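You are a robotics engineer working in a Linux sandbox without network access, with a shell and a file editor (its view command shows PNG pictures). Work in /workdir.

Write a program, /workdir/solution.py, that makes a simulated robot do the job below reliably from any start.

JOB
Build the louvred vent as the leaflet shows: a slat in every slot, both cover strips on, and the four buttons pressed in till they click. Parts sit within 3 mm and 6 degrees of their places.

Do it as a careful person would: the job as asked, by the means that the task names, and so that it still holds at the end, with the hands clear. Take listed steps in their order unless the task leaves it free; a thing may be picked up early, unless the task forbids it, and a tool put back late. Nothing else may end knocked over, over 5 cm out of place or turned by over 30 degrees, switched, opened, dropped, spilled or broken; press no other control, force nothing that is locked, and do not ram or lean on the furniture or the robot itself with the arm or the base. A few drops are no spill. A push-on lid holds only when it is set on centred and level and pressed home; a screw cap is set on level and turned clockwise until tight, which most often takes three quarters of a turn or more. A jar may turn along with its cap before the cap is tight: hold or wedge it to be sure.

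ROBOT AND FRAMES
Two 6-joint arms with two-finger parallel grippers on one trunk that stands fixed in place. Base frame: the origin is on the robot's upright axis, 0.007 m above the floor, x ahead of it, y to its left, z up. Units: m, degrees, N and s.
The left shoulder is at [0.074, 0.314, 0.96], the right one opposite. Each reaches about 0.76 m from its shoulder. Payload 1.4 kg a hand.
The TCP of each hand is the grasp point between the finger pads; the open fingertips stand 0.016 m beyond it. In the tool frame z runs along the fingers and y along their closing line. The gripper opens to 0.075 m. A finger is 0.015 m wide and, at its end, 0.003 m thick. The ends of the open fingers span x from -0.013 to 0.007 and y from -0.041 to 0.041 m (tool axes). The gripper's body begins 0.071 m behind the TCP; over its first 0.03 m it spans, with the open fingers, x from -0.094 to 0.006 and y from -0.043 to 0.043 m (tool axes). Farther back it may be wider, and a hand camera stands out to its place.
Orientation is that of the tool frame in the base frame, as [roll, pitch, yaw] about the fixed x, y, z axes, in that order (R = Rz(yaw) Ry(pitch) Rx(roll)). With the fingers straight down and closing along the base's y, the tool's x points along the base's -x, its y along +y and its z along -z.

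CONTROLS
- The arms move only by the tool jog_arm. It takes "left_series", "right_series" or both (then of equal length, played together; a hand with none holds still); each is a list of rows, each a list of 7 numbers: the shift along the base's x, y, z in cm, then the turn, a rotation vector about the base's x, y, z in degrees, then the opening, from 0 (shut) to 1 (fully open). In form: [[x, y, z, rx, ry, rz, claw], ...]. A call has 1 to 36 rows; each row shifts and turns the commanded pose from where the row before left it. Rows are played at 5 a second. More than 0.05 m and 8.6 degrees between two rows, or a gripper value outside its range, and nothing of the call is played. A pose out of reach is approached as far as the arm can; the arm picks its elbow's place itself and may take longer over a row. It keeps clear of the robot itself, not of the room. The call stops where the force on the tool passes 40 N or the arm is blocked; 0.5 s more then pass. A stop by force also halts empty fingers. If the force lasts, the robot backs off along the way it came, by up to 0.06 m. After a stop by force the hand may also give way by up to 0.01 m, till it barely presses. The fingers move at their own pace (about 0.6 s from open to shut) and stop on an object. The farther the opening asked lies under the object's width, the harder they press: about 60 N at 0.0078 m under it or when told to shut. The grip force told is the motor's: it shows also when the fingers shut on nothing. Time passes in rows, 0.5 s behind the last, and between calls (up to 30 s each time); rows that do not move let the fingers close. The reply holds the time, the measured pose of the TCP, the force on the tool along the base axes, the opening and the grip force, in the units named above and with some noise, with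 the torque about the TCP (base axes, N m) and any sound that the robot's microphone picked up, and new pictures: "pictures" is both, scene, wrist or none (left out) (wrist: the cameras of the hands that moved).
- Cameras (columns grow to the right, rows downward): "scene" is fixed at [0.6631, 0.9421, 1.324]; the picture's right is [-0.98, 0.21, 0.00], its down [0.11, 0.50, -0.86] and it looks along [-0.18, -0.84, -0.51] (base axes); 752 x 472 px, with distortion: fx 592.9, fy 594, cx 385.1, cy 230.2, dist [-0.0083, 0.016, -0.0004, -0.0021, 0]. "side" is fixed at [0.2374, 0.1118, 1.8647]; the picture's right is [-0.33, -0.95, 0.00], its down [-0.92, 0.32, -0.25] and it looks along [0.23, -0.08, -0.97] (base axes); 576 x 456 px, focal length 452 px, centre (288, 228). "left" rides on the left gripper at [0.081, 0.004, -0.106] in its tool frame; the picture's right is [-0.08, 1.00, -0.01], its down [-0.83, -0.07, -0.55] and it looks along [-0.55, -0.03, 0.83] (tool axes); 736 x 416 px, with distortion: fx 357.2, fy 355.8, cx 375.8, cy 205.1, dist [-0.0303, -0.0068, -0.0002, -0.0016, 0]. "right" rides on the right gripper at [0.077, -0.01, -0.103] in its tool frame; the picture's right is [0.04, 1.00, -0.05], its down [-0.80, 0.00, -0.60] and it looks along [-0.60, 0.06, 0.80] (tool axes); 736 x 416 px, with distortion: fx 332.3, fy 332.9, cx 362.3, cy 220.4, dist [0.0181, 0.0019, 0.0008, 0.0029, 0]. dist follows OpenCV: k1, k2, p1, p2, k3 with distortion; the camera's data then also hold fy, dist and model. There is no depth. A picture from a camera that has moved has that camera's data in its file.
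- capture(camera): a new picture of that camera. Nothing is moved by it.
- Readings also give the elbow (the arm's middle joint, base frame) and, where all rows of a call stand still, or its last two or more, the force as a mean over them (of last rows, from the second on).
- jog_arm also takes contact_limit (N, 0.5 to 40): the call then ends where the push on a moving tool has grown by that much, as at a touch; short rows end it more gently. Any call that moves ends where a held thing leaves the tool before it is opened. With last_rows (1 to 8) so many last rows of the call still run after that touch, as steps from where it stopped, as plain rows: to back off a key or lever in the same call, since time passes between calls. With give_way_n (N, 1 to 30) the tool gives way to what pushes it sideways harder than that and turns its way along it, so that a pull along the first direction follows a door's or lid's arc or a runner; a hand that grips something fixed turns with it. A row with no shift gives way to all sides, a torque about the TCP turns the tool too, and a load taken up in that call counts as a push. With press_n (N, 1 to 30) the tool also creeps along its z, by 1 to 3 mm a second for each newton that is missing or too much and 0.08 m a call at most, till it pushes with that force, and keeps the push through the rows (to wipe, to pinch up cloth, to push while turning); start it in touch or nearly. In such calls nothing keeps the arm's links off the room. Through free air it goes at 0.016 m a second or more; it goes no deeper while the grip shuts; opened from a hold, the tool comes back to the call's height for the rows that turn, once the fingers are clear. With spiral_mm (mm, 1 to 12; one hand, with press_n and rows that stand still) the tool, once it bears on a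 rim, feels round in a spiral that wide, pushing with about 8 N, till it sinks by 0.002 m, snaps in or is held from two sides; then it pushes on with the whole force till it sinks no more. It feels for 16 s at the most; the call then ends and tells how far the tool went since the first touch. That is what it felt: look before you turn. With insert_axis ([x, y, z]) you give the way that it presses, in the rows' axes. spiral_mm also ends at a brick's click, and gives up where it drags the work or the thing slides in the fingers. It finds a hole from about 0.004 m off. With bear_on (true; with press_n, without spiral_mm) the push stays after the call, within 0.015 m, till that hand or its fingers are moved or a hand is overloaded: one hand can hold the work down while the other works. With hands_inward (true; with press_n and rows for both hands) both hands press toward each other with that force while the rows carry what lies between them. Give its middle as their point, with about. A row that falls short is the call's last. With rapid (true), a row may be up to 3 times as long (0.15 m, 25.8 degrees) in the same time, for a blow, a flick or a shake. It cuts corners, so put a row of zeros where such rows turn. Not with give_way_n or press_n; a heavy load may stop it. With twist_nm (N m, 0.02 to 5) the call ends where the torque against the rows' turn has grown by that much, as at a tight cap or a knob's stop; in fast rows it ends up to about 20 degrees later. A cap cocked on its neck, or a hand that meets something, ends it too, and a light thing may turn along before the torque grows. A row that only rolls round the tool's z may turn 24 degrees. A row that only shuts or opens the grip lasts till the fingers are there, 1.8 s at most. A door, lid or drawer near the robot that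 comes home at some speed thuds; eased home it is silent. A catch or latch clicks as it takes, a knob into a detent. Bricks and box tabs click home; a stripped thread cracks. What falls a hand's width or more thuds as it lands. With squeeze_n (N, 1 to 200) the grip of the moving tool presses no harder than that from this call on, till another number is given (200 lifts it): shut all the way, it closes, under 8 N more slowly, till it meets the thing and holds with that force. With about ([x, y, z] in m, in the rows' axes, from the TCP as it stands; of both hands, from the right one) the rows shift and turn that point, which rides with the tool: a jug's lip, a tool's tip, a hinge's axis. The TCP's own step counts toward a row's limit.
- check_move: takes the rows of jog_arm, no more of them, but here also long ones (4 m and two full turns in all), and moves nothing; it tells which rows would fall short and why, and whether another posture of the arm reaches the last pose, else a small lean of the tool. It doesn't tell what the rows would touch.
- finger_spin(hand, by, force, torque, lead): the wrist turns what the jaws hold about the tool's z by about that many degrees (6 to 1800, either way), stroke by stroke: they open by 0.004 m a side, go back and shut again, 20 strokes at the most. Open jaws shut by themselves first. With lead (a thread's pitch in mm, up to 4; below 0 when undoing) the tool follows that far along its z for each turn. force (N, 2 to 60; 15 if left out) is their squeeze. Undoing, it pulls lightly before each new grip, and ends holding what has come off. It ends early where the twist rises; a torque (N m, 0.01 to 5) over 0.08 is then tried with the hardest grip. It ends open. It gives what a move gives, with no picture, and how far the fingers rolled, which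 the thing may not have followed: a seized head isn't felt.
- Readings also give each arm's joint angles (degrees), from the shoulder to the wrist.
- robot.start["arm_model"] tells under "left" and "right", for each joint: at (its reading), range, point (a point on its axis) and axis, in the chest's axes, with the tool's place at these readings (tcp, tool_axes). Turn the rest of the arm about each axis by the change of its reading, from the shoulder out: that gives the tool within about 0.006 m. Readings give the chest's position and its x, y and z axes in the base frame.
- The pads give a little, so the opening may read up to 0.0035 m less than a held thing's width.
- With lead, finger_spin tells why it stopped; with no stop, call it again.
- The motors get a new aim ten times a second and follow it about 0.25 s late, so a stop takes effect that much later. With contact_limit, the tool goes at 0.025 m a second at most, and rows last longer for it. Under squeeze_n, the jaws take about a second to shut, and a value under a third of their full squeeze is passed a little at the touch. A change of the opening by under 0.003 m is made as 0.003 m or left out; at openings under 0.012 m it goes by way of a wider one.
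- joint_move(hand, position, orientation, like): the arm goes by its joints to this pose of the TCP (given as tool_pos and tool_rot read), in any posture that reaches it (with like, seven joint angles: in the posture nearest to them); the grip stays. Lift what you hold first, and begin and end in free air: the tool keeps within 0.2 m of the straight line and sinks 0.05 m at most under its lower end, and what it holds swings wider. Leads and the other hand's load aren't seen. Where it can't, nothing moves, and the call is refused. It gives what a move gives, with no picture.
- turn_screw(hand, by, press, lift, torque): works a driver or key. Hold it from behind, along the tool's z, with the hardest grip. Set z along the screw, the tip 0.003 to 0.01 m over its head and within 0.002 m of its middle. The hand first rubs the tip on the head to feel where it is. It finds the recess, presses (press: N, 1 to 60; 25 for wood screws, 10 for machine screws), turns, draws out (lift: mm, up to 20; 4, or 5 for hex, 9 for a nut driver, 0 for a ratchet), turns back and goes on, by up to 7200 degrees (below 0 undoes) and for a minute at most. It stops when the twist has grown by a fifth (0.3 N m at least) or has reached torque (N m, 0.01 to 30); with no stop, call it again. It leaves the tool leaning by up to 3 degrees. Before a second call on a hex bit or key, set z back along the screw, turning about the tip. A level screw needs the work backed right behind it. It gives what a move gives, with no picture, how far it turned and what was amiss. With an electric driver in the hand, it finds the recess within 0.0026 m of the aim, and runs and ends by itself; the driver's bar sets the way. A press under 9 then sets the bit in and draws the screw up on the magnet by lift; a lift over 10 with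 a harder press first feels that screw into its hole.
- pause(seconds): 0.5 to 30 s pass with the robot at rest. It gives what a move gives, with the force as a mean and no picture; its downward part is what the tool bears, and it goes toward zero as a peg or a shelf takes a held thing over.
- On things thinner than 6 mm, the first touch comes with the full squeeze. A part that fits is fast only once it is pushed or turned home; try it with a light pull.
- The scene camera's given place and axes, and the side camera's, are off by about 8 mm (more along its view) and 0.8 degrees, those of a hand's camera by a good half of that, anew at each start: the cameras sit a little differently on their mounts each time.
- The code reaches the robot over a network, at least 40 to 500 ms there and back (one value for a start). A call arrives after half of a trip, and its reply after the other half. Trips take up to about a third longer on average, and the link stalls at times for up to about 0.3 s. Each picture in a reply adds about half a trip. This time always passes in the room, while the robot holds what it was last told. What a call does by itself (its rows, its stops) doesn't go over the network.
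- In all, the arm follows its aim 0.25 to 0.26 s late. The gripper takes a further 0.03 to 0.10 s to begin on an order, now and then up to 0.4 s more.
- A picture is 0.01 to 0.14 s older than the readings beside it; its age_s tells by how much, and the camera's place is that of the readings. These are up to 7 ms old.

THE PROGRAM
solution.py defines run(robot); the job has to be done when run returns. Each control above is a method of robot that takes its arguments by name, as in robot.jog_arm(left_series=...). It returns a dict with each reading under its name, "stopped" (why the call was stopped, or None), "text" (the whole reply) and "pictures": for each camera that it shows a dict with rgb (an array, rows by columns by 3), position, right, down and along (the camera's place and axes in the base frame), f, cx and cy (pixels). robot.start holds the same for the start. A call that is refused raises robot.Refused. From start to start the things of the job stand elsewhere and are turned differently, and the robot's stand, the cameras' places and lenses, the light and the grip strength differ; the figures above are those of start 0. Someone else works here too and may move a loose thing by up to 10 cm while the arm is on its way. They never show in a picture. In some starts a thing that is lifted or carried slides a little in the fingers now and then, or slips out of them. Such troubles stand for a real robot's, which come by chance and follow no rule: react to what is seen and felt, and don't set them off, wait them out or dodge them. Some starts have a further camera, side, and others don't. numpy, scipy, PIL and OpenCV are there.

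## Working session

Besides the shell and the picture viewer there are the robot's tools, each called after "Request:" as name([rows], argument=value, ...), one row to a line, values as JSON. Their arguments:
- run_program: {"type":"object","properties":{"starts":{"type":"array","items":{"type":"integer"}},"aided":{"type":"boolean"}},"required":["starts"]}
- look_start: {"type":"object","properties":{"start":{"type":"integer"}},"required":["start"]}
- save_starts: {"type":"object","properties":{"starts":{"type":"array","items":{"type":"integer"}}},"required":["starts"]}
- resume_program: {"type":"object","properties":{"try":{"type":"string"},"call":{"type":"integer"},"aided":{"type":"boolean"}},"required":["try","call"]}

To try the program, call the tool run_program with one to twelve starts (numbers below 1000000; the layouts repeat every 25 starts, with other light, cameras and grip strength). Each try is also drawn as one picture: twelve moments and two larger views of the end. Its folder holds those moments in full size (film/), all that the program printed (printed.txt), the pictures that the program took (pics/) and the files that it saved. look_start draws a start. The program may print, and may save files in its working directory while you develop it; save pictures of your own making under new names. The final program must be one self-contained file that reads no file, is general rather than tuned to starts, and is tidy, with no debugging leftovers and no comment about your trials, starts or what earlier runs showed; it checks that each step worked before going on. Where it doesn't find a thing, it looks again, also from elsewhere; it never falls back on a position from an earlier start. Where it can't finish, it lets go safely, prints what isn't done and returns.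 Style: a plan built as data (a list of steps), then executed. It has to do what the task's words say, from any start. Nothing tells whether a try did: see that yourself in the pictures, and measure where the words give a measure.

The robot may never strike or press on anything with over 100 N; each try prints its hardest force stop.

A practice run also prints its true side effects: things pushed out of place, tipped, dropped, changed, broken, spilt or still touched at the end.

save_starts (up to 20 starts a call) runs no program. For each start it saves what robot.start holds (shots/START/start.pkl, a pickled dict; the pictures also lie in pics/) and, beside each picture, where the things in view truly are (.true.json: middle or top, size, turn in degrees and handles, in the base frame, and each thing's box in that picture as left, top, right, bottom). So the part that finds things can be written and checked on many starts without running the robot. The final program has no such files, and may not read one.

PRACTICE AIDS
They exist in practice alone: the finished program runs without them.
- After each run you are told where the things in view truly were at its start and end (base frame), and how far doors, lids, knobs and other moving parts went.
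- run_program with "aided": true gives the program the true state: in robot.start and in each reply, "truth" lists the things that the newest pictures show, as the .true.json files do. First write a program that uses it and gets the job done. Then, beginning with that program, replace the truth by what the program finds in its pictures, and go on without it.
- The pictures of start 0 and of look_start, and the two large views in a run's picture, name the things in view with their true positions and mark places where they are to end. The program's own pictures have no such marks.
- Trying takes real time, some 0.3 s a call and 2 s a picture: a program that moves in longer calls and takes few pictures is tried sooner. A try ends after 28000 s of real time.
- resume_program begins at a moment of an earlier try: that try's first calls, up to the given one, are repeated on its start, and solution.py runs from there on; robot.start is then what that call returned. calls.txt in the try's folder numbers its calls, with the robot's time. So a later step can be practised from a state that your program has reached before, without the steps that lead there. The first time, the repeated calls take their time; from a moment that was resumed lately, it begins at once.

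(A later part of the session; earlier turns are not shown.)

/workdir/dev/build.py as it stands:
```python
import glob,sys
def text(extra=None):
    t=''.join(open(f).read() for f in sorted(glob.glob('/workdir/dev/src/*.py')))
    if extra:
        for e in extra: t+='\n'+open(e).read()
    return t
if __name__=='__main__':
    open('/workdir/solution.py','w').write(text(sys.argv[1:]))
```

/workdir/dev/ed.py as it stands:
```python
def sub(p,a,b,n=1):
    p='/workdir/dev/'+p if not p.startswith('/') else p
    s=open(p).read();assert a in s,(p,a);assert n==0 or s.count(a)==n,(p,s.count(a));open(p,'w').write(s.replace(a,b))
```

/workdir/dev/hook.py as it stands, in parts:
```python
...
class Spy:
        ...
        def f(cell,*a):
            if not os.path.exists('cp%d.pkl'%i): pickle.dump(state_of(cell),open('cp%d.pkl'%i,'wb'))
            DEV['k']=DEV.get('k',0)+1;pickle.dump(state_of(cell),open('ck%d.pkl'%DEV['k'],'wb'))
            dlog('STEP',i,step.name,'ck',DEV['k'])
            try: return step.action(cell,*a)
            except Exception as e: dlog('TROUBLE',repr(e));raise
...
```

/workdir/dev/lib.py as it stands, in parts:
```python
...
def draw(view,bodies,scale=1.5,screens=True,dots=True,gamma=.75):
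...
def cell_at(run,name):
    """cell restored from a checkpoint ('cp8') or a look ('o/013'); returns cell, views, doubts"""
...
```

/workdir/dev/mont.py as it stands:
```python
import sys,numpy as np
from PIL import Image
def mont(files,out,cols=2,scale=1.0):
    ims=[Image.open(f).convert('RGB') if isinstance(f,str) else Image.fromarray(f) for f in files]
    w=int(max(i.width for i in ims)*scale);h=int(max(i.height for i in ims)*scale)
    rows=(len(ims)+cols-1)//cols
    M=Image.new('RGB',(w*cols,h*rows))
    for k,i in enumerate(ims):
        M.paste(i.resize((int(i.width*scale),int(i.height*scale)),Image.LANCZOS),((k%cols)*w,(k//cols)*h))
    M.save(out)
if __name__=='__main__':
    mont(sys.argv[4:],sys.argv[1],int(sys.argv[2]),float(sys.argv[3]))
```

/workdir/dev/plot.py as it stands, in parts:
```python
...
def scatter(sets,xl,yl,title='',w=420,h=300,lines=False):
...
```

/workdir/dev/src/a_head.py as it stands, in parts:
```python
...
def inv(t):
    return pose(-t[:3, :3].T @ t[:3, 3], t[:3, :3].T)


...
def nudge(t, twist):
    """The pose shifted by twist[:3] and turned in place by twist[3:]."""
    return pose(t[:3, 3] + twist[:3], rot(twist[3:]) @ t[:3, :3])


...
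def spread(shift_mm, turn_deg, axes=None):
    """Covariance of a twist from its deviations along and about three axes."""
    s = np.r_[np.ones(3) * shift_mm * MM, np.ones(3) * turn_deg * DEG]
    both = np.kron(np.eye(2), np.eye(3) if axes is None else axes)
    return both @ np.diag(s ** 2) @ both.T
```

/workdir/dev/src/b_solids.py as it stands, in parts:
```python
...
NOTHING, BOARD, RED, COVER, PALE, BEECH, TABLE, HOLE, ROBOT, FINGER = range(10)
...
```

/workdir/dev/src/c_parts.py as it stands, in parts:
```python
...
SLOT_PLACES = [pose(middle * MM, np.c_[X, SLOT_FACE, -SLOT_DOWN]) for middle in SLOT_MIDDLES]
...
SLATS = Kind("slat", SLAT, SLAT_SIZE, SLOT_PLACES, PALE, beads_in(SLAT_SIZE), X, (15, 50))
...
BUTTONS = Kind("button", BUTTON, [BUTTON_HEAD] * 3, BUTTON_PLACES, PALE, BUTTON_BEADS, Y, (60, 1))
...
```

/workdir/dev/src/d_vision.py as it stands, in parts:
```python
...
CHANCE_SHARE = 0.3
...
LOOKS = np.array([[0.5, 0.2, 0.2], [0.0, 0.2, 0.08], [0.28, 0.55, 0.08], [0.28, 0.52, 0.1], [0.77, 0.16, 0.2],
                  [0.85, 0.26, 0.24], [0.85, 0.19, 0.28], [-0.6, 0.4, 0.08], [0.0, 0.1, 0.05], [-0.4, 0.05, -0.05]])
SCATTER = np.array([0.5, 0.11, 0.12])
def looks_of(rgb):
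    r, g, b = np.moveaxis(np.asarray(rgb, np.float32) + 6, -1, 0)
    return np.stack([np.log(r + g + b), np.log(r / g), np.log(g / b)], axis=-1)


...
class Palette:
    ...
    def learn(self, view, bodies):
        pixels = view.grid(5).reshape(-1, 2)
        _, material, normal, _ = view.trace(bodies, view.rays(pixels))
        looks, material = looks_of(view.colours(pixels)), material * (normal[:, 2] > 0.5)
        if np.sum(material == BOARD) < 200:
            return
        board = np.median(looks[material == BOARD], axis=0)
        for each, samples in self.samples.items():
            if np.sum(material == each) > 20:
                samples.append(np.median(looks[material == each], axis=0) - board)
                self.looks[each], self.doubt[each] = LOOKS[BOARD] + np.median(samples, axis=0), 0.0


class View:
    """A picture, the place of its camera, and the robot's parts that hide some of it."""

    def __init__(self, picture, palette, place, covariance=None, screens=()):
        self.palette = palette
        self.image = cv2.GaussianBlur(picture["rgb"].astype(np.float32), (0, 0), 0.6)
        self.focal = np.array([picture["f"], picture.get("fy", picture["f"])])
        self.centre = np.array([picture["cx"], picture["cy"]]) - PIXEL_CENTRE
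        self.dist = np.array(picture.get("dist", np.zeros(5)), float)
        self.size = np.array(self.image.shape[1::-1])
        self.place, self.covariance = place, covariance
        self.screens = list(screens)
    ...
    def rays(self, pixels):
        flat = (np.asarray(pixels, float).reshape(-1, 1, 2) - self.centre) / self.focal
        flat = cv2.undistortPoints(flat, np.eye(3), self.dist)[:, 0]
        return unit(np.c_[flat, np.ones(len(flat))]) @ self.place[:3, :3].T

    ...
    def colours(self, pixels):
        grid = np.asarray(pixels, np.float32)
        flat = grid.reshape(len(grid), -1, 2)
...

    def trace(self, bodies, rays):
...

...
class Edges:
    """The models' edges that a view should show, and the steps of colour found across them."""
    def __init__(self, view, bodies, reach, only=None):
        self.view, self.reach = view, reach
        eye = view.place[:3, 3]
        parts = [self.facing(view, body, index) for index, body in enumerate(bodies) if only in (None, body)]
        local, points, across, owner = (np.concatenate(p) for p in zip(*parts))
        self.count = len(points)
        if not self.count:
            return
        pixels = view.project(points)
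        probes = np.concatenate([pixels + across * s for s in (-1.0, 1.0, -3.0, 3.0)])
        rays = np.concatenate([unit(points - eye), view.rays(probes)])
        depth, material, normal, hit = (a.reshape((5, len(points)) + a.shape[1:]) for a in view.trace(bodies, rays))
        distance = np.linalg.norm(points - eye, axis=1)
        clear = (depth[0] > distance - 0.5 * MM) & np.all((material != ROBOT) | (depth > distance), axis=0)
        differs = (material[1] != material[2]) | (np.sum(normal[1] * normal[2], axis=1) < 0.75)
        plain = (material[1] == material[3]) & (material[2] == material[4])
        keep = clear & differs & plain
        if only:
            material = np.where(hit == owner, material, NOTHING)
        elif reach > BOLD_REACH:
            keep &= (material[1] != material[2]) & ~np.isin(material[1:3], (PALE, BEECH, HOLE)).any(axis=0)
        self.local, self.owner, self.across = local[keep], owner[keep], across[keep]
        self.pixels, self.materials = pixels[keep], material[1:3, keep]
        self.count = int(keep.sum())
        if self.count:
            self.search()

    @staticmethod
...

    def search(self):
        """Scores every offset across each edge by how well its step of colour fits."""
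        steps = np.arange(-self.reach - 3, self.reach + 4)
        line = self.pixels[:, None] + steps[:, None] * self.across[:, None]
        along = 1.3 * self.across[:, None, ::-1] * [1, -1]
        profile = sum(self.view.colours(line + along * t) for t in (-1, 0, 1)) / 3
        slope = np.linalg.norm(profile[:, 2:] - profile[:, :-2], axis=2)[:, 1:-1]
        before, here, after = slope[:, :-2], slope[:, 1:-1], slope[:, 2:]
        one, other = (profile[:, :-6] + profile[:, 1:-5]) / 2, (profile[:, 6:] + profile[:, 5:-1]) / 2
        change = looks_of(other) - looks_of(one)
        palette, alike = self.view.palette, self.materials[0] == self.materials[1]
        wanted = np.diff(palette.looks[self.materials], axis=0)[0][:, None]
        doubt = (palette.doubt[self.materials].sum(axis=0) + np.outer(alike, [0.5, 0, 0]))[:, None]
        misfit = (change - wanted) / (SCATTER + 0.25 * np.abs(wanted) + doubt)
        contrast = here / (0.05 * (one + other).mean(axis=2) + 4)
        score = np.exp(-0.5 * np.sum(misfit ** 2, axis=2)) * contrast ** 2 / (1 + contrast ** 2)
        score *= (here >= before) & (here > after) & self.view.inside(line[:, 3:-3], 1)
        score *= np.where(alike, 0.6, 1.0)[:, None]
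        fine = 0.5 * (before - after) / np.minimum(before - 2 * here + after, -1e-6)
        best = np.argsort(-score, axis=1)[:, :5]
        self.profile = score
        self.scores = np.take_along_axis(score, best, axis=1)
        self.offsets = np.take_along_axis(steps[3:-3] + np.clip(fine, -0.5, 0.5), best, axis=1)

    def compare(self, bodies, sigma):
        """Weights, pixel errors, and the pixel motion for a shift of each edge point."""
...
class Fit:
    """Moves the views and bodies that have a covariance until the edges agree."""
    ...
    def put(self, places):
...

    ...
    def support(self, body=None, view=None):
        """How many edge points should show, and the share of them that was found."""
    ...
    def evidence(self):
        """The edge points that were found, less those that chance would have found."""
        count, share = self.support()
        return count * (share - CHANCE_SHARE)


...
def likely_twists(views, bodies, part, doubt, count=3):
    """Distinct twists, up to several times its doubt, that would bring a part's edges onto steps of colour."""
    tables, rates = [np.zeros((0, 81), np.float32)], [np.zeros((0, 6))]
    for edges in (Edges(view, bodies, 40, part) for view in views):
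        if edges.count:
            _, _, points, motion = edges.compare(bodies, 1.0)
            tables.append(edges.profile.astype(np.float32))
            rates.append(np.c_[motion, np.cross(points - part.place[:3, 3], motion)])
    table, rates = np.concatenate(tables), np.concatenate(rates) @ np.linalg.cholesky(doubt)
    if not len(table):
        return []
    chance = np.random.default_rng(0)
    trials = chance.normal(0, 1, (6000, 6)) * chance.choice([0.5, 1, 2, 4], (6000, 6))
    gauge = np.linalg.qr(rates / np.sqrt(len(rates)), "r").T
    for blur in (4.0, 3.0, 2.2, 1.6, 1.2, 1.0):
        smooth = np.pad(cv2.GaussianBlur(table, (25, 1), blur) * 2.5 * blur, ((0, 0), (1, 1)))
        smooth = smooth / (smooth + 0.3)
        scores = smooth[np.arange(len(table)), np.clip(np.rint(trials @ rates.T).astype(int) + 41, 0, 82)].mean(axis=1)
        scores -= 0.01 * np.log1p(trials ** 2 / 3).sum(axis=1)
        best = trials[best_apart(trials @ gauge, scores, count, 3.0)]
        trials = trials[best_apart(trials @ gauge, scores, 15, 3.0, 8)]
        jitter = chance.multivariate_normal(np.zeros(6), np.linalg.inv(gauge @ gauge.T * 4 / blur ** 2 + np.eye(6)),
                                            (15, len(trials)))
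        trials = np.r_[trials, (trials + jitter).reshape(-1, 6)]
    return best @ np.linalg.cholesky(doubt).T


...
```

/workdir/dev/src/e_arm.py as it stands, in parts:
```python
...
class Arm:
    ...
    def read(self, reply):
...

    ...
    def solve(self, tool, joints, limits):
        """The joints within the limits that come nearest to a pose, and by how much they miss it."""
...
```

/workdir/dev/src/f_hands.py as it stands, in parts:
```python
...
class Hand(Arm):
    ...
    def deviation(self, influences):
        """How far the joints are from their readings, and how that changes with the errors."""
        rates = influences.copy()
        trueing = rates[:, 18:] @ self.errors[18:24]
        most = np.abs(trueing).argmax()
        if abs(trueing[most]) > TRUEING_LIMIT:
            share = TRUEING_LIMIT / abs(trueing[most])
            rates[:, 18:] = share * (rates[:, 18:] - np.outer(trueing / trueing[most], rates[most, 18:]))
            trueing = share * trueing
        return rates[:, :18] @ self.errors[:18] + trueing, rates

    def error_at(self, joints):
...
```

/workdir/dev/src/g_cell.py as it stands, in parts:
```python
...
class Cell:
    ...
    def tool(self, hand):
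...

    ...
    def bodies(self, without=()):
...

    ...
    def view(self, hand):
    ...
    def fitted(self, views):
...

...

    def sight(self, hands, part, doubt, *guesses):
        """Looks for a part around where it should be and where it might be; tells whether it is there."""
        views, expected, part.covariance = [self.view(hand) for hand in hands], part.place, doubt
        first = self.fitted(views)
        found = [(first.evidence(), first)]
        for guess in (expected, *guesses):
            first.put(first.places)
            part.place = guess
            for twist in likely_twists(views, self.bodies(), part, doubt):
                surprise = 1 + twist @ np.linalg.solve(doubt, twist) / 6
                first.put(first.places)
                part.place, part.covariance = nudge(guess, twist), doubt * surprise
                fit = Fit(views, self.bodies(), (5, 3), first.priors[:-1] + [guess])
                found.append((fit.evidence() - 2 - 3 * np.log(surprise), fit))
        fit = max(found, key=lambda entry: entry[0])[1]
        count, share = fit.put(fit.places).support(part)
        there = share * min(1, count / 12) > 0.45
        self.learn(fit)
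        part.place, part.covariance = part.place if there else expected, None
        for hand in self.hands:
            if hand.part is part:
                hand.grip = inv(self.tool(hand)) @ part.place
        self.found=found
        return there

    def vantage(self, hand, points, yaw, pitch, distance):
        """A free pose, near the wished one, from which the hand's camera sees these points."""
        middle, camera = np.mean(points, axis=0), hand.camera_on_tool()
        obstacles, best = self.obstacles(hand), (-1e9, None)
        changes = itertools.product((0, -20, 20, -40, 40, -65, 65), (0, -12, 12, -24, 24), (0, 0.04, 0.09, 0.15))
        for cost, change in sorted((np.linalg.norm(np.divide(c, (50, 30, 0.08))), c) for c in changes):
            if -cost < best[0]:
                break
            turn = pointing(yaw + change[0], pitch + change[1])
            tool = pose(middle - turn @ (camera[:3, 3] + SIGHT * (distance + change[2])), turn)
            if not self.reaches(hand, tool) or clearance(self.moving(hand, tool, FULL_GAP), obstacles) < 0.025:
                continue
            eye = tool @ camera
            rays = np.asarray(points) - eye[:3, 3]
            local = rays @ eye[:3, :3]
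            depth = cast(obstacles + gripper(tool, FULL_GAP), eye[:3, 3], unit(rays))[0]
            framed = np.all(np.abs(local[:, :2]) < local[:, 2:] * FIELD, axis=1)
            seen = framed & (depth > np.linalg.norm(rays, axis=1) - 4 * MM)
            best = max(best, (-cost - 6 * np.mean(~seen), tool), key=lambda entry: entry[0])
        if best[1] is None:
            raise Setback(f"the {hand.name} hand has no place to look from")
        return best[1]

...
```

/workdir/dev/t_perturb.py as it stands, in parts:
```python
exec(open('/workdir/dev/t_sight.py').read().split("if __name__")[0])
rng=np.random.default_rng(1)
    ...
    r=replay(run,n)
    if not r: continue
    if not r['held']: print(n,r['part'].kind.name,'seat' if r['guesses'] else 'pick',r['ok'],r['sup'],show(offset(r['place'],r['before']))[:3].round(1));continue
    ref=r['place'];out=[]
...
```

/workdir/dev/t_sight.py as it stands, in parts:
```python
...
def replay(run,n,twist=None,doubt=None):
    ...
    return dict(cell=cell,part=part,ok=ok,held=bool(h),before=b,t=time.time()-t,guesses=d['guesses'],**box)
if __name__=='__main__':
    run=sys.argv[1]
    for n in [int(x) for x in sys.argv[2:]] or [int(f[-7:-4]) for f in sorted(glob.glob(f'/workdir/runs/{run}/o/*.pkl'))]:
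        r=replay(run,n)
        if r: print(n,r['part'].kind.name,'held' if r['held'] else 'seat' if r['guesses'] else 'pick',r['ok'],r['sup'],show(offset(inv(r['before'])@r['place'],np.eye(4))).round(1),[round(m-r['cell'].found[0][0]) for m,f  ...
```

View /tmp/m.png

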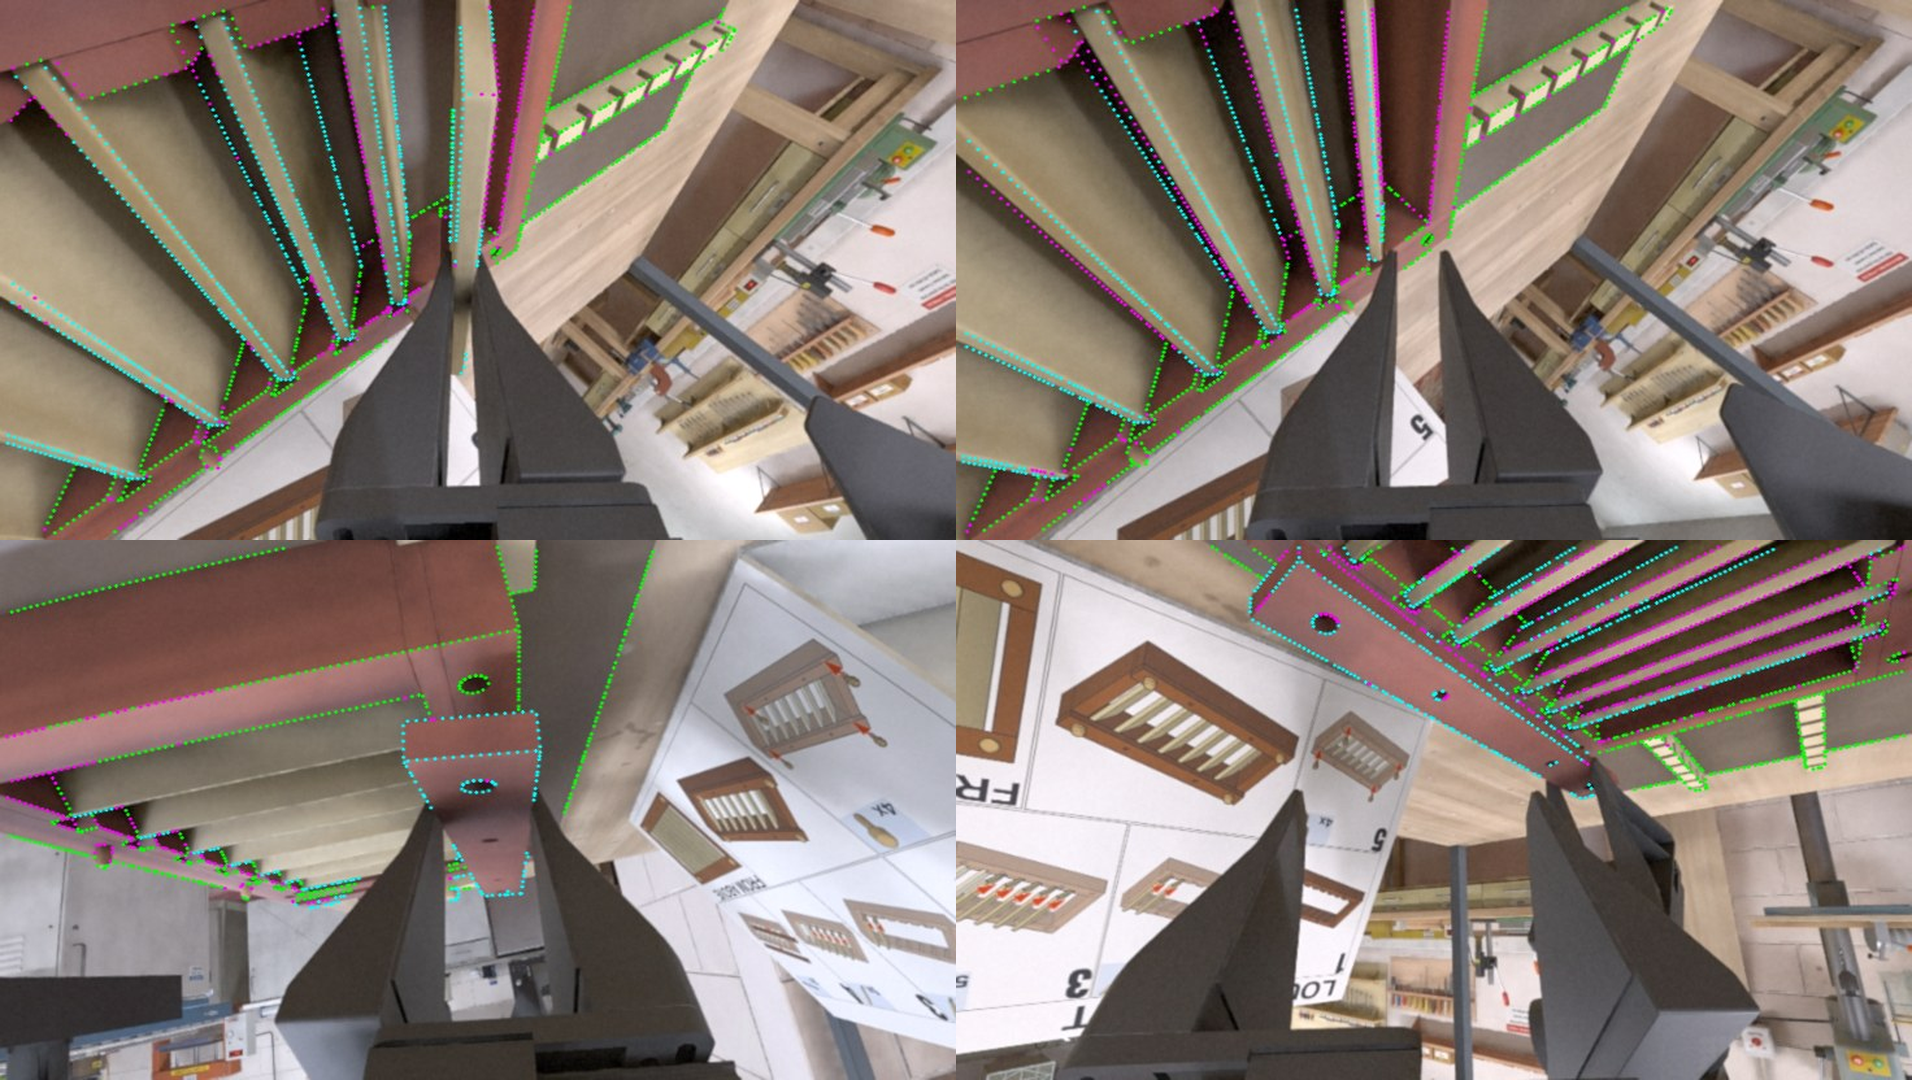

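```bash
cd /workdir && cat > /tmp/coll.py <<'E'
exec(open('/workdir/dev/t_sight.py').read().split("if __name__")[0])
rows=[]
for run in sys.argv[2:]:
  for n in [int(f[-7:-4]) for f in sorted(glob.glob(f'/workdir/runs/{run}/o/*.pkl'))][3:]:
    if run=='020_start4' and n>42 or run=='020_start3' and n>18 or (n>56 and n%3): continue
    r=replay(run,n)
    if r: fit=r['fit'];fit.put(fit.places)
    else: cell,views,_=cell_at(run,'o/%03d'%n);fit=cell.fitted(views)
    for v in fit.views:
        e=Edges(v,fit.bodies,3)
        tr=[v.trace(fit.bodies,v.rays(e.pixels+e.across*s)) for s in(-1.,1.)]
        steps=np.arange(-15,16);line=e.pixels[:,None]+steps[:,None]*e.across[:,None];al=1.3*e.across[:,None,::-1]*[1,-1]
        prof=sum(v.colours(line+al*t) for t in(-1,0,1))/3
        rows.append(dict(run=run,n=n,prof=prof.astype('f2'),mat=e.materials.T,nz=np.c_[tr[0][2][:,2],tr[1][2][:,2]],gap=np.clip(tr[1][0]-tr[0][0],-1,1),wanted=np.diff(v.palette.looks[e.materials],axis=0)[0],doubt=v.palette.doubt[e.materials].sum(0)))
pickle.dump(rows,open(sys.argv[1],'wb'))
E
python3 /tmp/coll.py /tmp/e1.pkl 020_start0 020_start3 & python3 /tmp/coll.py /tmp/e2.pkl 020_start1 020_start4; wait
cat > /tmp/an.py <<'E'
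exec(open('/workdir/dev/lib.py').read())
R=pickle.load(open('/tmp/e1.pkl','rb'))+pickle.load(open('/tmp/e2.pkl','rb'))
D={k:np.concatenate([r[k] for r in R])[::2] for k in('prof','mat','nz','gap','wanted','doubt')}
p=D['prof'].astype('f4');slope=np.linalg.norm(p[:,2:]-p[:,:-2],axis=2)[:,1:-1];before,here,after=slope[:,:-2],slope[:,1:-1],slope[:,2:]
one,other=(p[:,:-6]+p[:,1:-5])/2,(p[:,6:]+p[:,5:-1])/2;change=looks_of(other)-looks_of(one)
contrast=here/(0.05*(one+other).mean(2)+4);base=contrast**2/(1+contrast**2)*((here>=before)&(here>after))
alike=D['mat'][:,0]==D['mat'][:,1];names='NOTH BOARD RED COVER PALE BEECH TABLE HOLE ROBOT FING'.split()
E
cat > /tmp/an2.py <<'E'
exec(open('/tmp/an.py').read())
c=change[:,12];print(len(c))
for a in range(8):
  for b in range(a,8):
    s=np.where((D['mat'][:,0]==a)&(D['mat'][:,1]==b),1,np.where((D['mat'][:,0]==b)&(D['mat'][:,1]==a),-1,0));m=s!=0
    if m.sum()<500: continue
    r=((c-D['wanted'])*s[:,None])[m];dn=(np.diff(D['nz'])[:,0]*s)[m];g=(np.tanh(D['gap']/.01)*s)[m]
    A=np.c_[np.ones(m.sum()),dn,g];k=np.linalg.lstsq(A,r[:,0],rcond=None)[0]
    print(names[a],names[b],m.sum(),'want',np.median((D['wanted']*s[:,None])[m],0),'res',np.percentile(r[:,0],[5,50,95]),np.percentile(r[:,1],[5,50,95]),np.percentile(r[:,2],[5,50,95]),'k',k,'sd',r[:,0].std().round(2),(r[:,0]-A@k).std().round(2))
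E
python3 /tmp/an2.py | sed 's/  */ /g'
```

```text
135905
NOTH PALE 2451 want [ 0.26 -0.06 -0.05] res [-1.15 -0.56 0.03] [-0.03 0.1 0.33] [-0.06 0.16 0.41] k [-0.29 0.19 0.29] sd 0.37 0.35
BOARD RED 12897 want [ 0.22 0.29 -0.01] res [-0.64 -0.18 0.69] [-0.2 -0.01 0.07] [-0.09 0.01 0.08] k [-0.17 0.2 -0.36] sd 0.45 0.37
BOARD COVER 4795 want [ 0.22 0.29 -0.02] res [-0.55 0.01 0.79] [-0.12 -0.01 0.11] [-0.08 0.01 0.12] k [-0.14 0.09 -0.23] sd 0.4 0.4
BOARD PALE 20645 want [ 0.76 -0.06 0.08] res [-0.83 -0.08 1.29] [-0.18 -0. 0.11] [-0.26 -0.04 0.12] k [-0.03 0.35 -0.33] sd 0.63 0.57
BOARD TABLE 9504 want [ 0.78 -0.02 0.05] res [-0.62 -0.25 0.03] [-0.03 0.03 0.11] [-0.09 0.01 0.09] k [-1.33 -0.46 1.16] sd 0.21 0.19
RED RED 27408 want [0. 0. 0.] res [-0.84 -0.1 1.02] [-0.22 -0. 0.19] [-0.17 0. 0.16] k [-0.05 0.41 -0.77] sd 0.62 0.42
RED COVER 2934 want [ 0. -0.02 -0.03] res [-0.58 -0.02 0.51] [-0.06 0.04 0.17] [-0.07 0. 0.11] k [ 0.04 0.22 -0.25] sd 0.32 0.24
RED PALE 12404 want [ 0.54 -0.37 0.1 ] res [-0.94 0.23 1.47] [-0.12 0.01 0.19] [-0.2 -0.04 0.13] k [ 0.04 0.28 -0.67] sd 0.73 0.46
RED BEECH 1499 want [ 0.64 -0.26 0.17] res [-0.88 -0.35 0.04] [-0.03 0.09 0.32] [-0.15 -0.07 0.18] k [0.04 0.45 0.09] sd 0.28 0.26
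RED TABLE 4279 want [ 0.58 -0.34 0.05] res [-0.37 -0.07 0.29] [-0.17 0.05 0.14] [-0.2 -0.02 0.06] k [-294944.64 0.43 294944.57] sd 0.2 0.19
RED HOLE 1495 want [-0.83 -0.1 0.01] res [-0.78 -0.12 0.35] [0.08 0.25 0.49] [-0.08 0.03 0.24] k [ -0.17 -34672.43 0.11] sd 0.36 0.36
COVER COVER 3943 want [0. 0. 0.] res [-0.81 -0.52 -0.05] [-0.03 0.1 0.22] [-0.02 0.07 0.17] k [-0.04 0.45 0.57] sd 0.27 0.17
COVER PALE 1583 want [ 0.55 -0.36 0.12] res [-1.12 -0.35 0.43] [-0.08 0.04 0.16] [-0.13 -0.02 0.11] k [-0.1 0.28 -0.32] sd 0.49 0.36
COVER TABLE 1350 want [ 0.55 -0.35 0.08] res [-0.44 0. 0.47] [-0.09 0.05 0.16] [-0.16 -0.01 0.06] k [ 0.36 0.34 -0.4 ] sd 0.27 0.24
COVER HOLE 1853 want [-0.82 -0.1 0.03] res [-0.68 0.01 0.58] [0.07 0.22 0.44] [-0.08 0.02 0.19] k [-0.01 -0.04 -0.01] sd 0.4 0.4
PALE PALE 22247 want [0. 0. 0.] res [-0.47 0.38 1.32] [-0.13 -0.03 0.04] [-0.28 -0.04 0.06] k [ 0.06 0.48 -0.4 ] sd 0.56 0.33
PALE BEECH 953 want [0.07 0.09 0.07] res [-0.56 -0.28 0.16] [-0.1 -0. 0.05] [-0.09 0.03 0.09] k [-0.1 0.18 0.01] sd 0.22 0.21
PALE TABLE 1156 want [-0. 0.03 -0.01] res [-0.3 -0.05 0.68] [-0.08 0. 0.04] [-0.2 -0. 0.05] k [-2696.51 0.58 2696.42] sd 0.29 0.2
BEECH TABLE 531 want [-0.02 -0.06 -0.1 ] res [-0.2 0.22 0.78] [-0.18 -0.04 0.09] [-0.18 -0. 0.11] k [-2442213.15 0.04 2442213.38] sd 0.31 0.31
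```

```bash
cd /workdir && cat > /tmp/an3.py <<'E'
exec(open('/tmp/an.py').read())
dn=np.diff(D['nz'])[:,0];g=np.tanh(D['gap']/.015)*(D['mat']!=NOTHING).all(1)*(D['mat']!=TABLE).all(1)
hole=np.diff((D['mat']==HOLE)*1.)[:,0];red=np.isin(D['mat'],(RED,COVER)).mean(1)
off=np.arange(-12,13)
def ev(name,score):
    w=lambda o:(lambda t:t/(t+.12))((score*np.exp(-.5*(off-o)**2)).sum(1))
    t=w(0);c=(w(8)+w(-8))/2
    out=[]
    for m in (np.ones(len(t),bool),(D['mat']==PALE).any(1),(D['mat']==COVER).any(1),(D['mat']==BEECH).any(1),alike,hole!=0): out.append('%.2f/%.2f'%(t[m].mean(),c[m].mean()))
    print(name.ljust(28),*out)
def sc(kn=0,kg=0,kh=0,kr=0,al=.5,alw=.6,t=False,S=SCATTER,dg=0):
    shade=kn*dn+kg*g
    wanted=(D['wanted']+np.c_[shade,kh*hole+kr*shade*red,0*g])[:,None]
    doubt=(D['doubt']+np.outer(alike*al+dg*np.abs(g),[1,0,0]))[:,None]
    m=((change-wanted)/(S+.25*np.abs(wanted)+doubt))**2
    return (np.exp(-.5*m.sum(2)) if not t else (1+m.sum(2)/t)**(-(t+1)/2))*base*np.where(alike,alw,1)[:,None]
ev('now',sc())
ev('shade',sc(.35,-.4,.22))
ev('shade+kr',sc(.35,-.4,.22,-.2))
ev('shade+kr al0',sc(.35,-.4,.22,-.2,0))
ev('shade+kr al0 w1',sc(.35,-.4,.22,-.2,0,1))
ev('shade+kr al0 w1 dg',sc(.35,-.4,.22,-.2,0,1,dg=.2))
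ev('.. S.35 dg.3',sc(.35,-.4,.22,-.2,0,1,dg=.3,S=np.array([.35,.11,.12])))
ev('.. S.3 dg.3 tight',sc(.35,-.4,.22,-.2,0,1,dg=.3,S=np.array([.3,.09,.12])))
ev('.. t4',sc(.35,-.4,.22,-.2,0,1,4,dg=.3,S=np.array([.35,.11,.12])))
ev('none',base)
E
python3 /tmp/an3.py
```

```text
now                          0.65/0.20 0.63/0.20 0.70/0.17 0.69/0.23 0.55/0.27 0.61/0.17
shade                        0.67/0.19 0.66/0.19 0.73/0.16 0.70/0.23 0.58/0.26 0.80/0.16
shade+kr                     0.69/0.19 0.66/0.19 0.76/0.16 0.71/0.23 0.61/0.25 0.80/0.16
shade+kr al0                 0.67/0.18 0.66/0.17 0.75/0.15 0.71/0.23 0.58/0.22 0.80/0.16
shade+kr al0 w1              0.71/0.20 0.69/0.20 0.77/0.17 0.71/0.23 0.67/0.29 0.80/0.16
shade+kr al0 w1 dg           0.72/0.21 0.70/0.21 0.78/0.17 0.71/0.24 0.67/0.29 0.80/0.17
.. S.35 dg.3                 0.70/0.20 0.69/0.20 0.77/0.16 0.70/0.23 0.65/0.28 0.79/0.13
.. S.3 dg.3 tight            0.68/0.18 0.67/0.18 0.76/0.14 0.68/0.20 0.62/0.26 0.77/0.11
.. t4                        0.71/0.21 0.70/0.21 0.77/0.18 0.70/0.24 0.67/0.28 0.79/0.16
none                         0.83/0.40 0.83/0.39 0.85/0.40 0.79/0.43 0.83/0.43 0.88/0.43
```

```bash
cd /workdir && python3 - <<'E'
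exec(open('dev/ed.py').read())
sub('src/d_vision.py',"[-0.6, 0.4, 0.08]","[-0.6, 0.62, 0.1]")
sub('src/d_vision.py','''                self.looks[each], self.doubt[each] = LOOKS[BOARD] + np.median(samples, axis=0), 0.0
''','''                self.looks[each], self.doubt[each] = LOOKS[BOARD] + np.median(samples, axis=0), 0.0

    def steps(self, material, depth, normal):
        """The change of look from one side of each edge to the other, and its scatter.

        Upright faces and those that lie deeper are darker, and red wood is redder in the shade.
        """
        deeper = np.tanh((depth[1] - depth[0]) / 0.015) * ~np.isin(material, (NOTHING, TABLE)).any(axis=0)
        light = 0.35 * (normal[1, :, 2] - normal[0, :, 2]) * (material != FINGER).all(axis=0) - 0.4 * deeper
        step = self.looks[material[1]] - self.looks[material[0]]
        step[:, 0] += light
        step[:, 1] -= 0.2 * light * np.isin(material, (RED, COVER)).mean(axis=0)
        return step, SCATTER + 0.25 * np.abs(step) + self.doubt[material].sum(axis=0) + np.outer(np.abs(deeper), X / 5)
''')
sub('src/d_vision.py','''        self.pixels, self.materials = pixels[keep], material[1:3, keep]
        self.count = int(keep.sum())
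        if self.count:
            self.search()
''','''        self.pixels, self.count = pixels[keep], int(keep.sum())
        if self.count:
            self.search(*view.palette.steps(material[1:3, keep], depth[1:3, keep], normal[1:3, keep]))
''')
sub('src/d_vision.py',"    def search(self):","    def search(self, wanted, scatter):")
sub('src/d_vision.py','''        change = looks_of(other) - looks_of(one)
        palette, alike = self.view.palette, self.materials[0] == self.materials[1]
        wanted = np.diff(palette.looks[self.materials], axis=0)[0][:, None]
        doubt = (palette.doubt[self.materials].sum(axis=0) + np.outer(alike, [0.5, 0, 0]))[:, None]
        misfit = (change - wanted) / (SCATTER + 0.25 * np.abs(wanted) + doubt)
''','''        misfit = (looks_of(other) - looks_of(one) - wanted[:, None]) / scatter[:, None]
''')
sub('src/d_vision.py','''        score *= np.where(alike, 0.6, 1.0)[:, None]
''','')
s=open('dev/src/g_cell.py').read()
a=s.index('    def sight(self');b=s.index('    def vantage(self')
s=s[:a]+'''    def sight(self, hands, part, doubt, *guesses):
        """Looks for a part where it should be, then farther off and where it might be; tells whether it is there."""
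        views, expected, part.covariance = [self.view(hand) for hand in hands], part.place, doubt
        best = first = self.fitted(views)
        most = first.evidence() + 3
        loosest = (np.diag(doubt) * np.repeat([1, 0.01], 3)).argmax()
        stride = doubt[loosest] / np.sqrt(doubt[loosest, loosest])
        for centre, strides in [(c, 0) for c in (expected, *guesses)] + [(expected, n) for n in (2, -2, 4, -4, 7, -7)]:
            if strides and min(best.put(best.places).support(part, view)[1] for view in views) > 0.68:
                break
            first.put(first.places)
            part.place = nudge(centre, stride * strides)
            for twist in likely_twists(views, self.bodies(), part, doubt) + stride * strides:
                surprise = 1 + twist @ np.linalg.solve(doubt, twist) / 6
                first.put(first.places)
                part.place, part.covariance = nudge(centre, twist), doubt * surprise
                fit = Fit(views, self.bodies(), (5, 3), first.priors[:-1] + [centre])
                merit = fit.evidence() - 4 * np.log(surprise) - 12 * (centre is not expected)
                most, best = max((most, best), (merit, fit), key=lambda entry: entry[0])
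        count, share = best.put(best.places).support(part)
        there = share * min(1, count / 12) > 0.5
        self.learn(best)
        part.place, part.covariance = part.place if there else expected, None
        for hand in self.hands:
            if hand.part is part:
                hand.grip = inv(self.tool(hand)) @ part.place
        return there

'''+s[b:]
open('dev/src/g_cell.py','w').write(s)
sub('src/d_vision.py',"        return []\n","        return rates\n")
sub('t_sight.py',"[round(m-r['cell'].found[0][0]) for m,f in r['cell'].found[1:]],","")
sub('t_perturb.py',"    if not r: continue\n","    if not r or r['part'].kind is BUTTONS or r['part'].kind is SLATS and r['before'][2,3]>.12: continue\n")
E
(python3 dev/t_perturb.py 020_start0 > /tmp/a.txt &  python3 dev/t_perturb.py 020_start1 > /tmp/b.txt; wait); cat /tmp/a.txt /tmp/b.txt | grep -v "pick"  | sed 's/  */ /g'; python3 dev/t_sight.py 020_start4 31 35 39 43 44;  python3 dev/t_sight.py 020_start3 18 19
```

```text
18 slat held [(109, 0.82), (123, 0.71)] [ 0.2 -1.2 0.5] 0.1(0.76) 0.0(0.76) 0.1(0.76)
19 slat seat True [(68, 0.87), (114, 0.73)] [-0.1 -0.4 -0.3]
22 slat held [(98, 0.85), (120, 0.75)] [ 0.8 0.2 -0.6] 0.1(0.79) 0.4(0.76) 0.4(0.79)
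23 slat seat True [(107, 0.81), (132, 0.68)] [-0. -0.1 -0. ]
26 slat held [(101, 0.83), (120, 0.74)] [-0.1 -0.3 -0.2] 0.0(0.78) 0.1(0.79) 0.1(0.78)
27 slat seat True [(108, 0.81), (127, 0.67)] [-0. -0.1 -0.1]
30 slat held [(106, 0.8), (120, 0.73)] [-2.1 1.4 -2. ] 0.1(0.76) 0.0(0.76) 0.2(0.75)
31 slat seat True [(123, 0.76), (138, 0.66)] [-0. 0.3 -0.5]
34 slat held [(101, 0.81), (124, 0.71)] [-0.2 0.1 -0.8] 0.1(0.76) 0.1(0.76) 0.1(0.76)
35 slat seat True [(127, 0.79), (133, 0.64)] [-0.1 0.5 -0.1]
38 slat held [(103, 0.81), (119, 0.63)] [-0.7 -0.1 -0.4] 0.1(0.71) 0.4(0.71) 0.4(0.72)
39 slat seat True [(127, 0.79), (127, 0.63)] [ 0. 0.2 -0.3]
42 slat held [(100, 0.83), (109, 0.73)] [-0.6 -0.4 -0.5] 0.1(0.78) 0.1(0.78) 0.1(0.78)
43 slat seat True [(100, 0.78), (128, 0.51)] [ 0.1 0.3 -1.3]
45 strip held [(108, 0.77), (259, 0.65)] [0.2 2.7 2.2] 0.1(0.69) 0.1(0.69) 0.1(0.69)
46 strip held [(107, 0.75), (250, 0.77)] [-0.8 -1.8 0.9] 0.0(0.76) 0.1(0.76) 0.0(0.76)
47 strip held [(109, 0.74), (265, 0.66)] [ 0.1 -0.2 -1.2] 0.0(0.69) 0.1(0.69) 0.0(0.68)
48 strip held [(114, 0.74), (233, 0.74)] [-0.6 -0.8 1.3] 0.0(0.74) 0.1(0.74) 0.0(0.75)
49 strip seat True [(166, 0.79), (265, 0.74)] [0.4 0.2 0.4]
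51 strip held [(147, 0.75), (138, 0.72)] [-0.1 -0.5 -0. ] 0.1(0.74) 0.1(0.73) 0.2(0.74)
52 strip held [(150, 0.77), (141, 0.73)] [ 0.4 -0.1 0.6] 0.1(0.75) 0.1(0.76) 0.1(0.76)
53 strip seat True [(184, 0.68), (166, 0.7)] [0. 0.2 0. ]
18 slat held [(95, 0.75), (106, 0.77)] [-1.5 1.4 -2.6] 0.1(0.76) 0.2(0.75) 0.1(0.76)
19 slat seat True [(60, 0.83), (104, 0.65)] [-0.1 -0. 0.1]
22 slat held [(93, 0.8), (108, 0.78)] [ 0.7 -0.6 0.5] 0.1(0.79) 0.1(0.79) 0.0(0.78)
23 slat seat True [(110, 0.81), (110, 0.61)] [ 0. 0.4 -0.6]
26 slat held [(81, 0.83), (108, 0.77)] [-0.1 -1. 0.2] 0.1(0.80) 0.2(0.80) 0.2(0.80)
27 slat seat True [(122, 0.82), (112, 0.6)] [-0.1 -1. 1.2]
29 slat seat True [(112, 0.83)] [-0. -0.1 -0.5]
32 slat held [(80, 0.84), (108, 0.78)] [-0.3 -0.8 -0.2] 0.1(0.81) 0.2(0.81) 0.6(0.79)
33 slat seat True [(115, 0.82), (109, 0.66)] [ 0. 0.3 -0.7]
36 slat held [(65, 0.81), (107, 0.78)] [ 0.5 -1. -0.2] 0.6(0.79) 0.5(0.79) 0.4(0.79)
37 slat seat True [(114, 0.83), (108, 0.66)] [-0. 0.4 -0.6]
40 slat held [(61, 0.84), (110, 0.76)] [ 1.8 -0.2 -1.1] 0.1(0.79) 0.7(0.78) 0.7(0.80)
41 slat seat True [(119, 0.82), (103, 0.65)] [-0. 0.2 -0.6]
44 slat held [(64, 0.84), (111, 0.7)] [ 0.1 -1. 0. ] 0.1(0.75) 0.1(0.74) 0.1(0.75)
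45 slat seat True [(98, 0.83), (105, 0.63)] [ 0. 0.4 -0.6]
47 strip held [(157, 0.72), (120, 0.73)] [-0.6 0.6 1.5] 0.2(0.72) 7.9(0.63) 0.2(0.73)
48 strip held [(200, 0.76), (125, 0.75)] [-0.1 0.1 -0.6] 0.1(0.76) 0.1(0.75) 0.1(0.74)
49 strip seat True [(240, 0.8), (175, 0.71)] [-0.1 -0.8 0.7]
51 strip held [(191, 0.71), (123, 0.71)] [ 0. -0.2 -1.2] 0.1(0.71) 0.1(0.71) 0.1(0.73)
52 strip held [(189, 0.74), (130, 0.71)] [0.1 0.2 0.7] 0.0(0.73) 0.0(0.73) 0.1(0.73)
53 strip seat True [(240, 0.74), (157, 0.67)] [ 0.2 -0.3 0.4]
31 slat seat True [(50, 0.82), (84, 0.77)] [ 0.  -0.2 -1.  -0.1 -0.2  0. ] 1.3s
35 slat seat True [(45, 0.82), (85, 0.71)] [ 0.  -0.  -0.9 -0.4 -0.2  0. ] 1.4s
39 slat seat True [(40, 0.81), (83, 0.72)] [ 0.  -0.2 -0.9 -0.3 -0.1  0. ] 1.5s
43 slat seat True [(113, 0.74), (85, 0.54)] [ 0.1  1.6 23.  -4.4 -0.1  0.2] 6.1s
44 slat pick False [(104, 0.46)] [ 0.7 -0.3 -2.2  1.4 -0.1  0.4] 2.4s
18 slat held True [(118, 0.85), (60, 0.83)] [-4.1 -0.4  9.  -0.9 -7.1 -0.2] 0.7s
19 slat seat True [(31, 0.48), (41, 0.53)] [  0.    0.4 -30.   -0.1  -3.2  -0.2] 3.5s
```

```bash
cd /workdir && cat > /tmp/t.py <<'E'
exec(open('/workdir/dev/t_sight.py').read().split("if __name__")[0])
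r=replay('020_start4',43);fit=r['fit'];part=r['part'];ims=[]
for pl in (r['place'],SLOT_PLACES[6]):
    fit.put(fit.places);part.place=pl;part.covariance=spread(1,1)
    f=Fit(fit.views,fit.bodies,(5,3));print(f.evidence())
    for v in f.views:
        print([round(c*(s-.3)) for c,s in [f.support(b,v) for b in f.bodies]])
        im=draw(v,f.bodies,2.2,False);ims.append(im[:440,300:1200])
Image.fromarray(np.vstack([np.hstack(ims[:2]),np.hstack(ims[2:])])).save('/tmp/m.png')
E
python3 /tmp/t.py
```

```text
729.7989216153544
[156, 58, 5, 0, 3, 3, 7, 29, 48, 21, 11, 0, 0, 0, 0]
[125, 71, 0, 4, 27, 55, 45, 41, 21, 0, 0, 0, 0, 0, 0]
725.8200590356231
[175, 58, 5, 0, 3, 3, 7, 15, 17, 21, 11, 0, 0, 0, 0]
[140, 70, 0, 4, 27, 56, 46, 41, 27, 0, 0, 0, 0, 0, 0]
```

View /tmp/m.png

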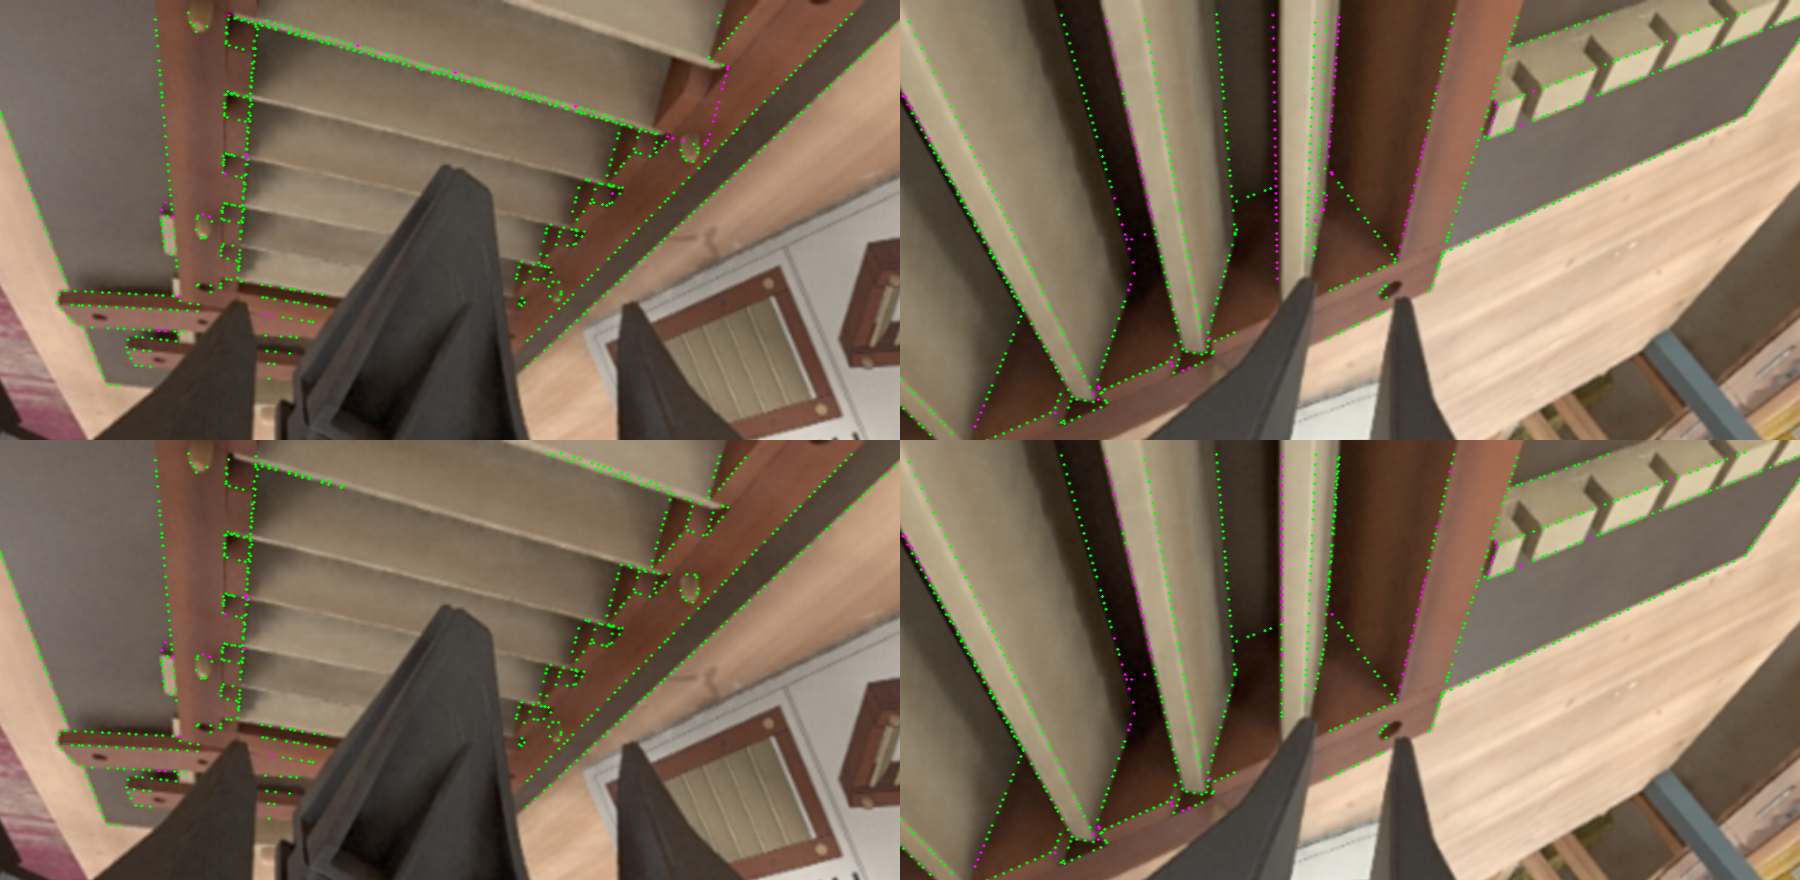

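```bash
cd /workdir && python3 - <<'E'
exec(open('dev/ed.py').read())
sub('src/d_vision.py','''        differs = (material[1] != material[2]) | (np.sum(normal[1] * normal[2], axis=1) < 0.75)
''','''        differs = ((material[1] != material[2]) | (np.sum(normal[1] * normal[2], axis=1) < 0.75)
                   | (hit[1] != hit[2]) & (np.abs(depth[1] - depth[2]) > 0.012))
''')
sub('src/d_vision.py','''        """The edge points that were found, less those that chance would have found."""
        count, share = self.support()
        return count * (share - CHANCE_SHARE)
''','''        """The patches of the pictures in which edges were found, less those that chance would give."""
        total = 0.0
        for edges in self.edges:
            _, patch, count = np.unique(edges.pixels // 6 @ [1, 1000], return_inverse=True, return_counts=True)
            total += np.sum((edges.compare(self.bodies, 1.0)[0] - CHANCE_SHARE) / count[patch])
        return total
''')
sub('src/g_cell.py',"share * min(1, count / 12) > 0.5","share * min(1, count / 12) > 0.55")
E
python3 dev/t_sight.py 020_start4 19 23 27 31 35 39 43 44;  python3 dev/t_sight.py 020_start3 18 19;python3 dev/t_sight.py 020_start0 19 23 39 43 49 53 54 56 65;python3 dev/t_sight.py 020_start1 23 27 45
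```

```text
19 slat seat True [(26, 0.85), (73, 0.66)] [-0.   0.   0.2 -0.4  0.   0. ] 3.6s
23 slat seat True [(64, 0.86), (87, 0.67)] [-0.  -0.  -0.  -0.3  0.  -0. ] 4.0s
27 slat seat True [(50, 0.83), (84, 0.66)] [-0.  -0.1 -0.2 -0.2  0.   0. ] 4.4s
31 slat seat True [(49, 0.82), (84, 0.77)] [ 0.  -0.2 -1.1 -0.1 -0.2  0. ] 1.3s
35 slat seat True [(45, 0.82), (85, 0.71)] [ 0.  -0.1 -0.9 -0.4 -0.2  0. ] 1.6s
39 slat seat True [(40, 0.81), (83, 0.71)] [ 0.  -0.2 -0.8 -0.3 -0.1  0. ] 1.6s
43 slat seat True [(34, 0.83), (84, 0.64)] [ 0.  -0.1 -1.  -0.2 -0.2  0. ] 5.3s
44 slat pick False [(86, 0.42)] [-0.  -0.8 -0.9  0.1  0.   0.4] 2.2s
18 slat held True [(126, 0.84), (60, 0.83)] [-4.1 -0.2  8.9 -0.5 -7.2 -0.2] 0.9s
19 slat seat False [(43, 0.15), (74, 0.41)] [-0.  -0.6  4.2  0.3 -0.4 -0. ] 4.0s
19 slat seat True [(68, 0.87), (114, 0.73)] [-0.1 -0.4  0.   0.6 -0.   0.3] 2.3s
23 slat seat True [(107, 0.81), (132, 0.68)] [-0.  -0.1  0.   0.   0.   0. ] 1.4s
39 slat seat True [(127, 0.79), (127, 0.63)] [ 0.  -0.  -0.5 -0.6 -0.3  0. ] 6.0s
43 slat seat True [(100, 0.78), (128, 0.51)] [ 0.1 -0.6 -1.3  0.9 -0.   0.2] 5.8s
49 strip seat True [(174, 0.77), (265, 0.74)] [ 0.4  0.3  0.4  0.  -0.2 -0. ] 2.1s
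53 strip seat True [(184, 0.68), (166, 0.7)] [ 0.   0.2  0.   0.1 -0.2  0. ] 1.9s
54 button pick True [(33, 0.8)] [-1.1  0.1 -0.  -0.  -0.1  0. ] 0.2s
56 button seat True [(34, 0.84)] [ 0.1 -0.1  2.5  0.  -0.  -0. ] 0.8s
65 button seat True [(31, 0.68)] [-0.  -0.   0.4  0.  -0.  -0. ] 0.9s
23 slat seat True [(110, 0.81), (110, 0.61)] [ 0.  -0.1 -0.7 -0.4 -0.3  0. ] 4.5s
27 slat seat True [(122, 0.82), (112, 0.6)] [-0.1  0.   1.5 -0.3 -1.8  0.1] 5.1s
45 slat seat True [(98, 0.83), (105, 0.63)] [ 0.  -0.1 -0.8 -0.2 -0.1  0.1] 6.2s
```

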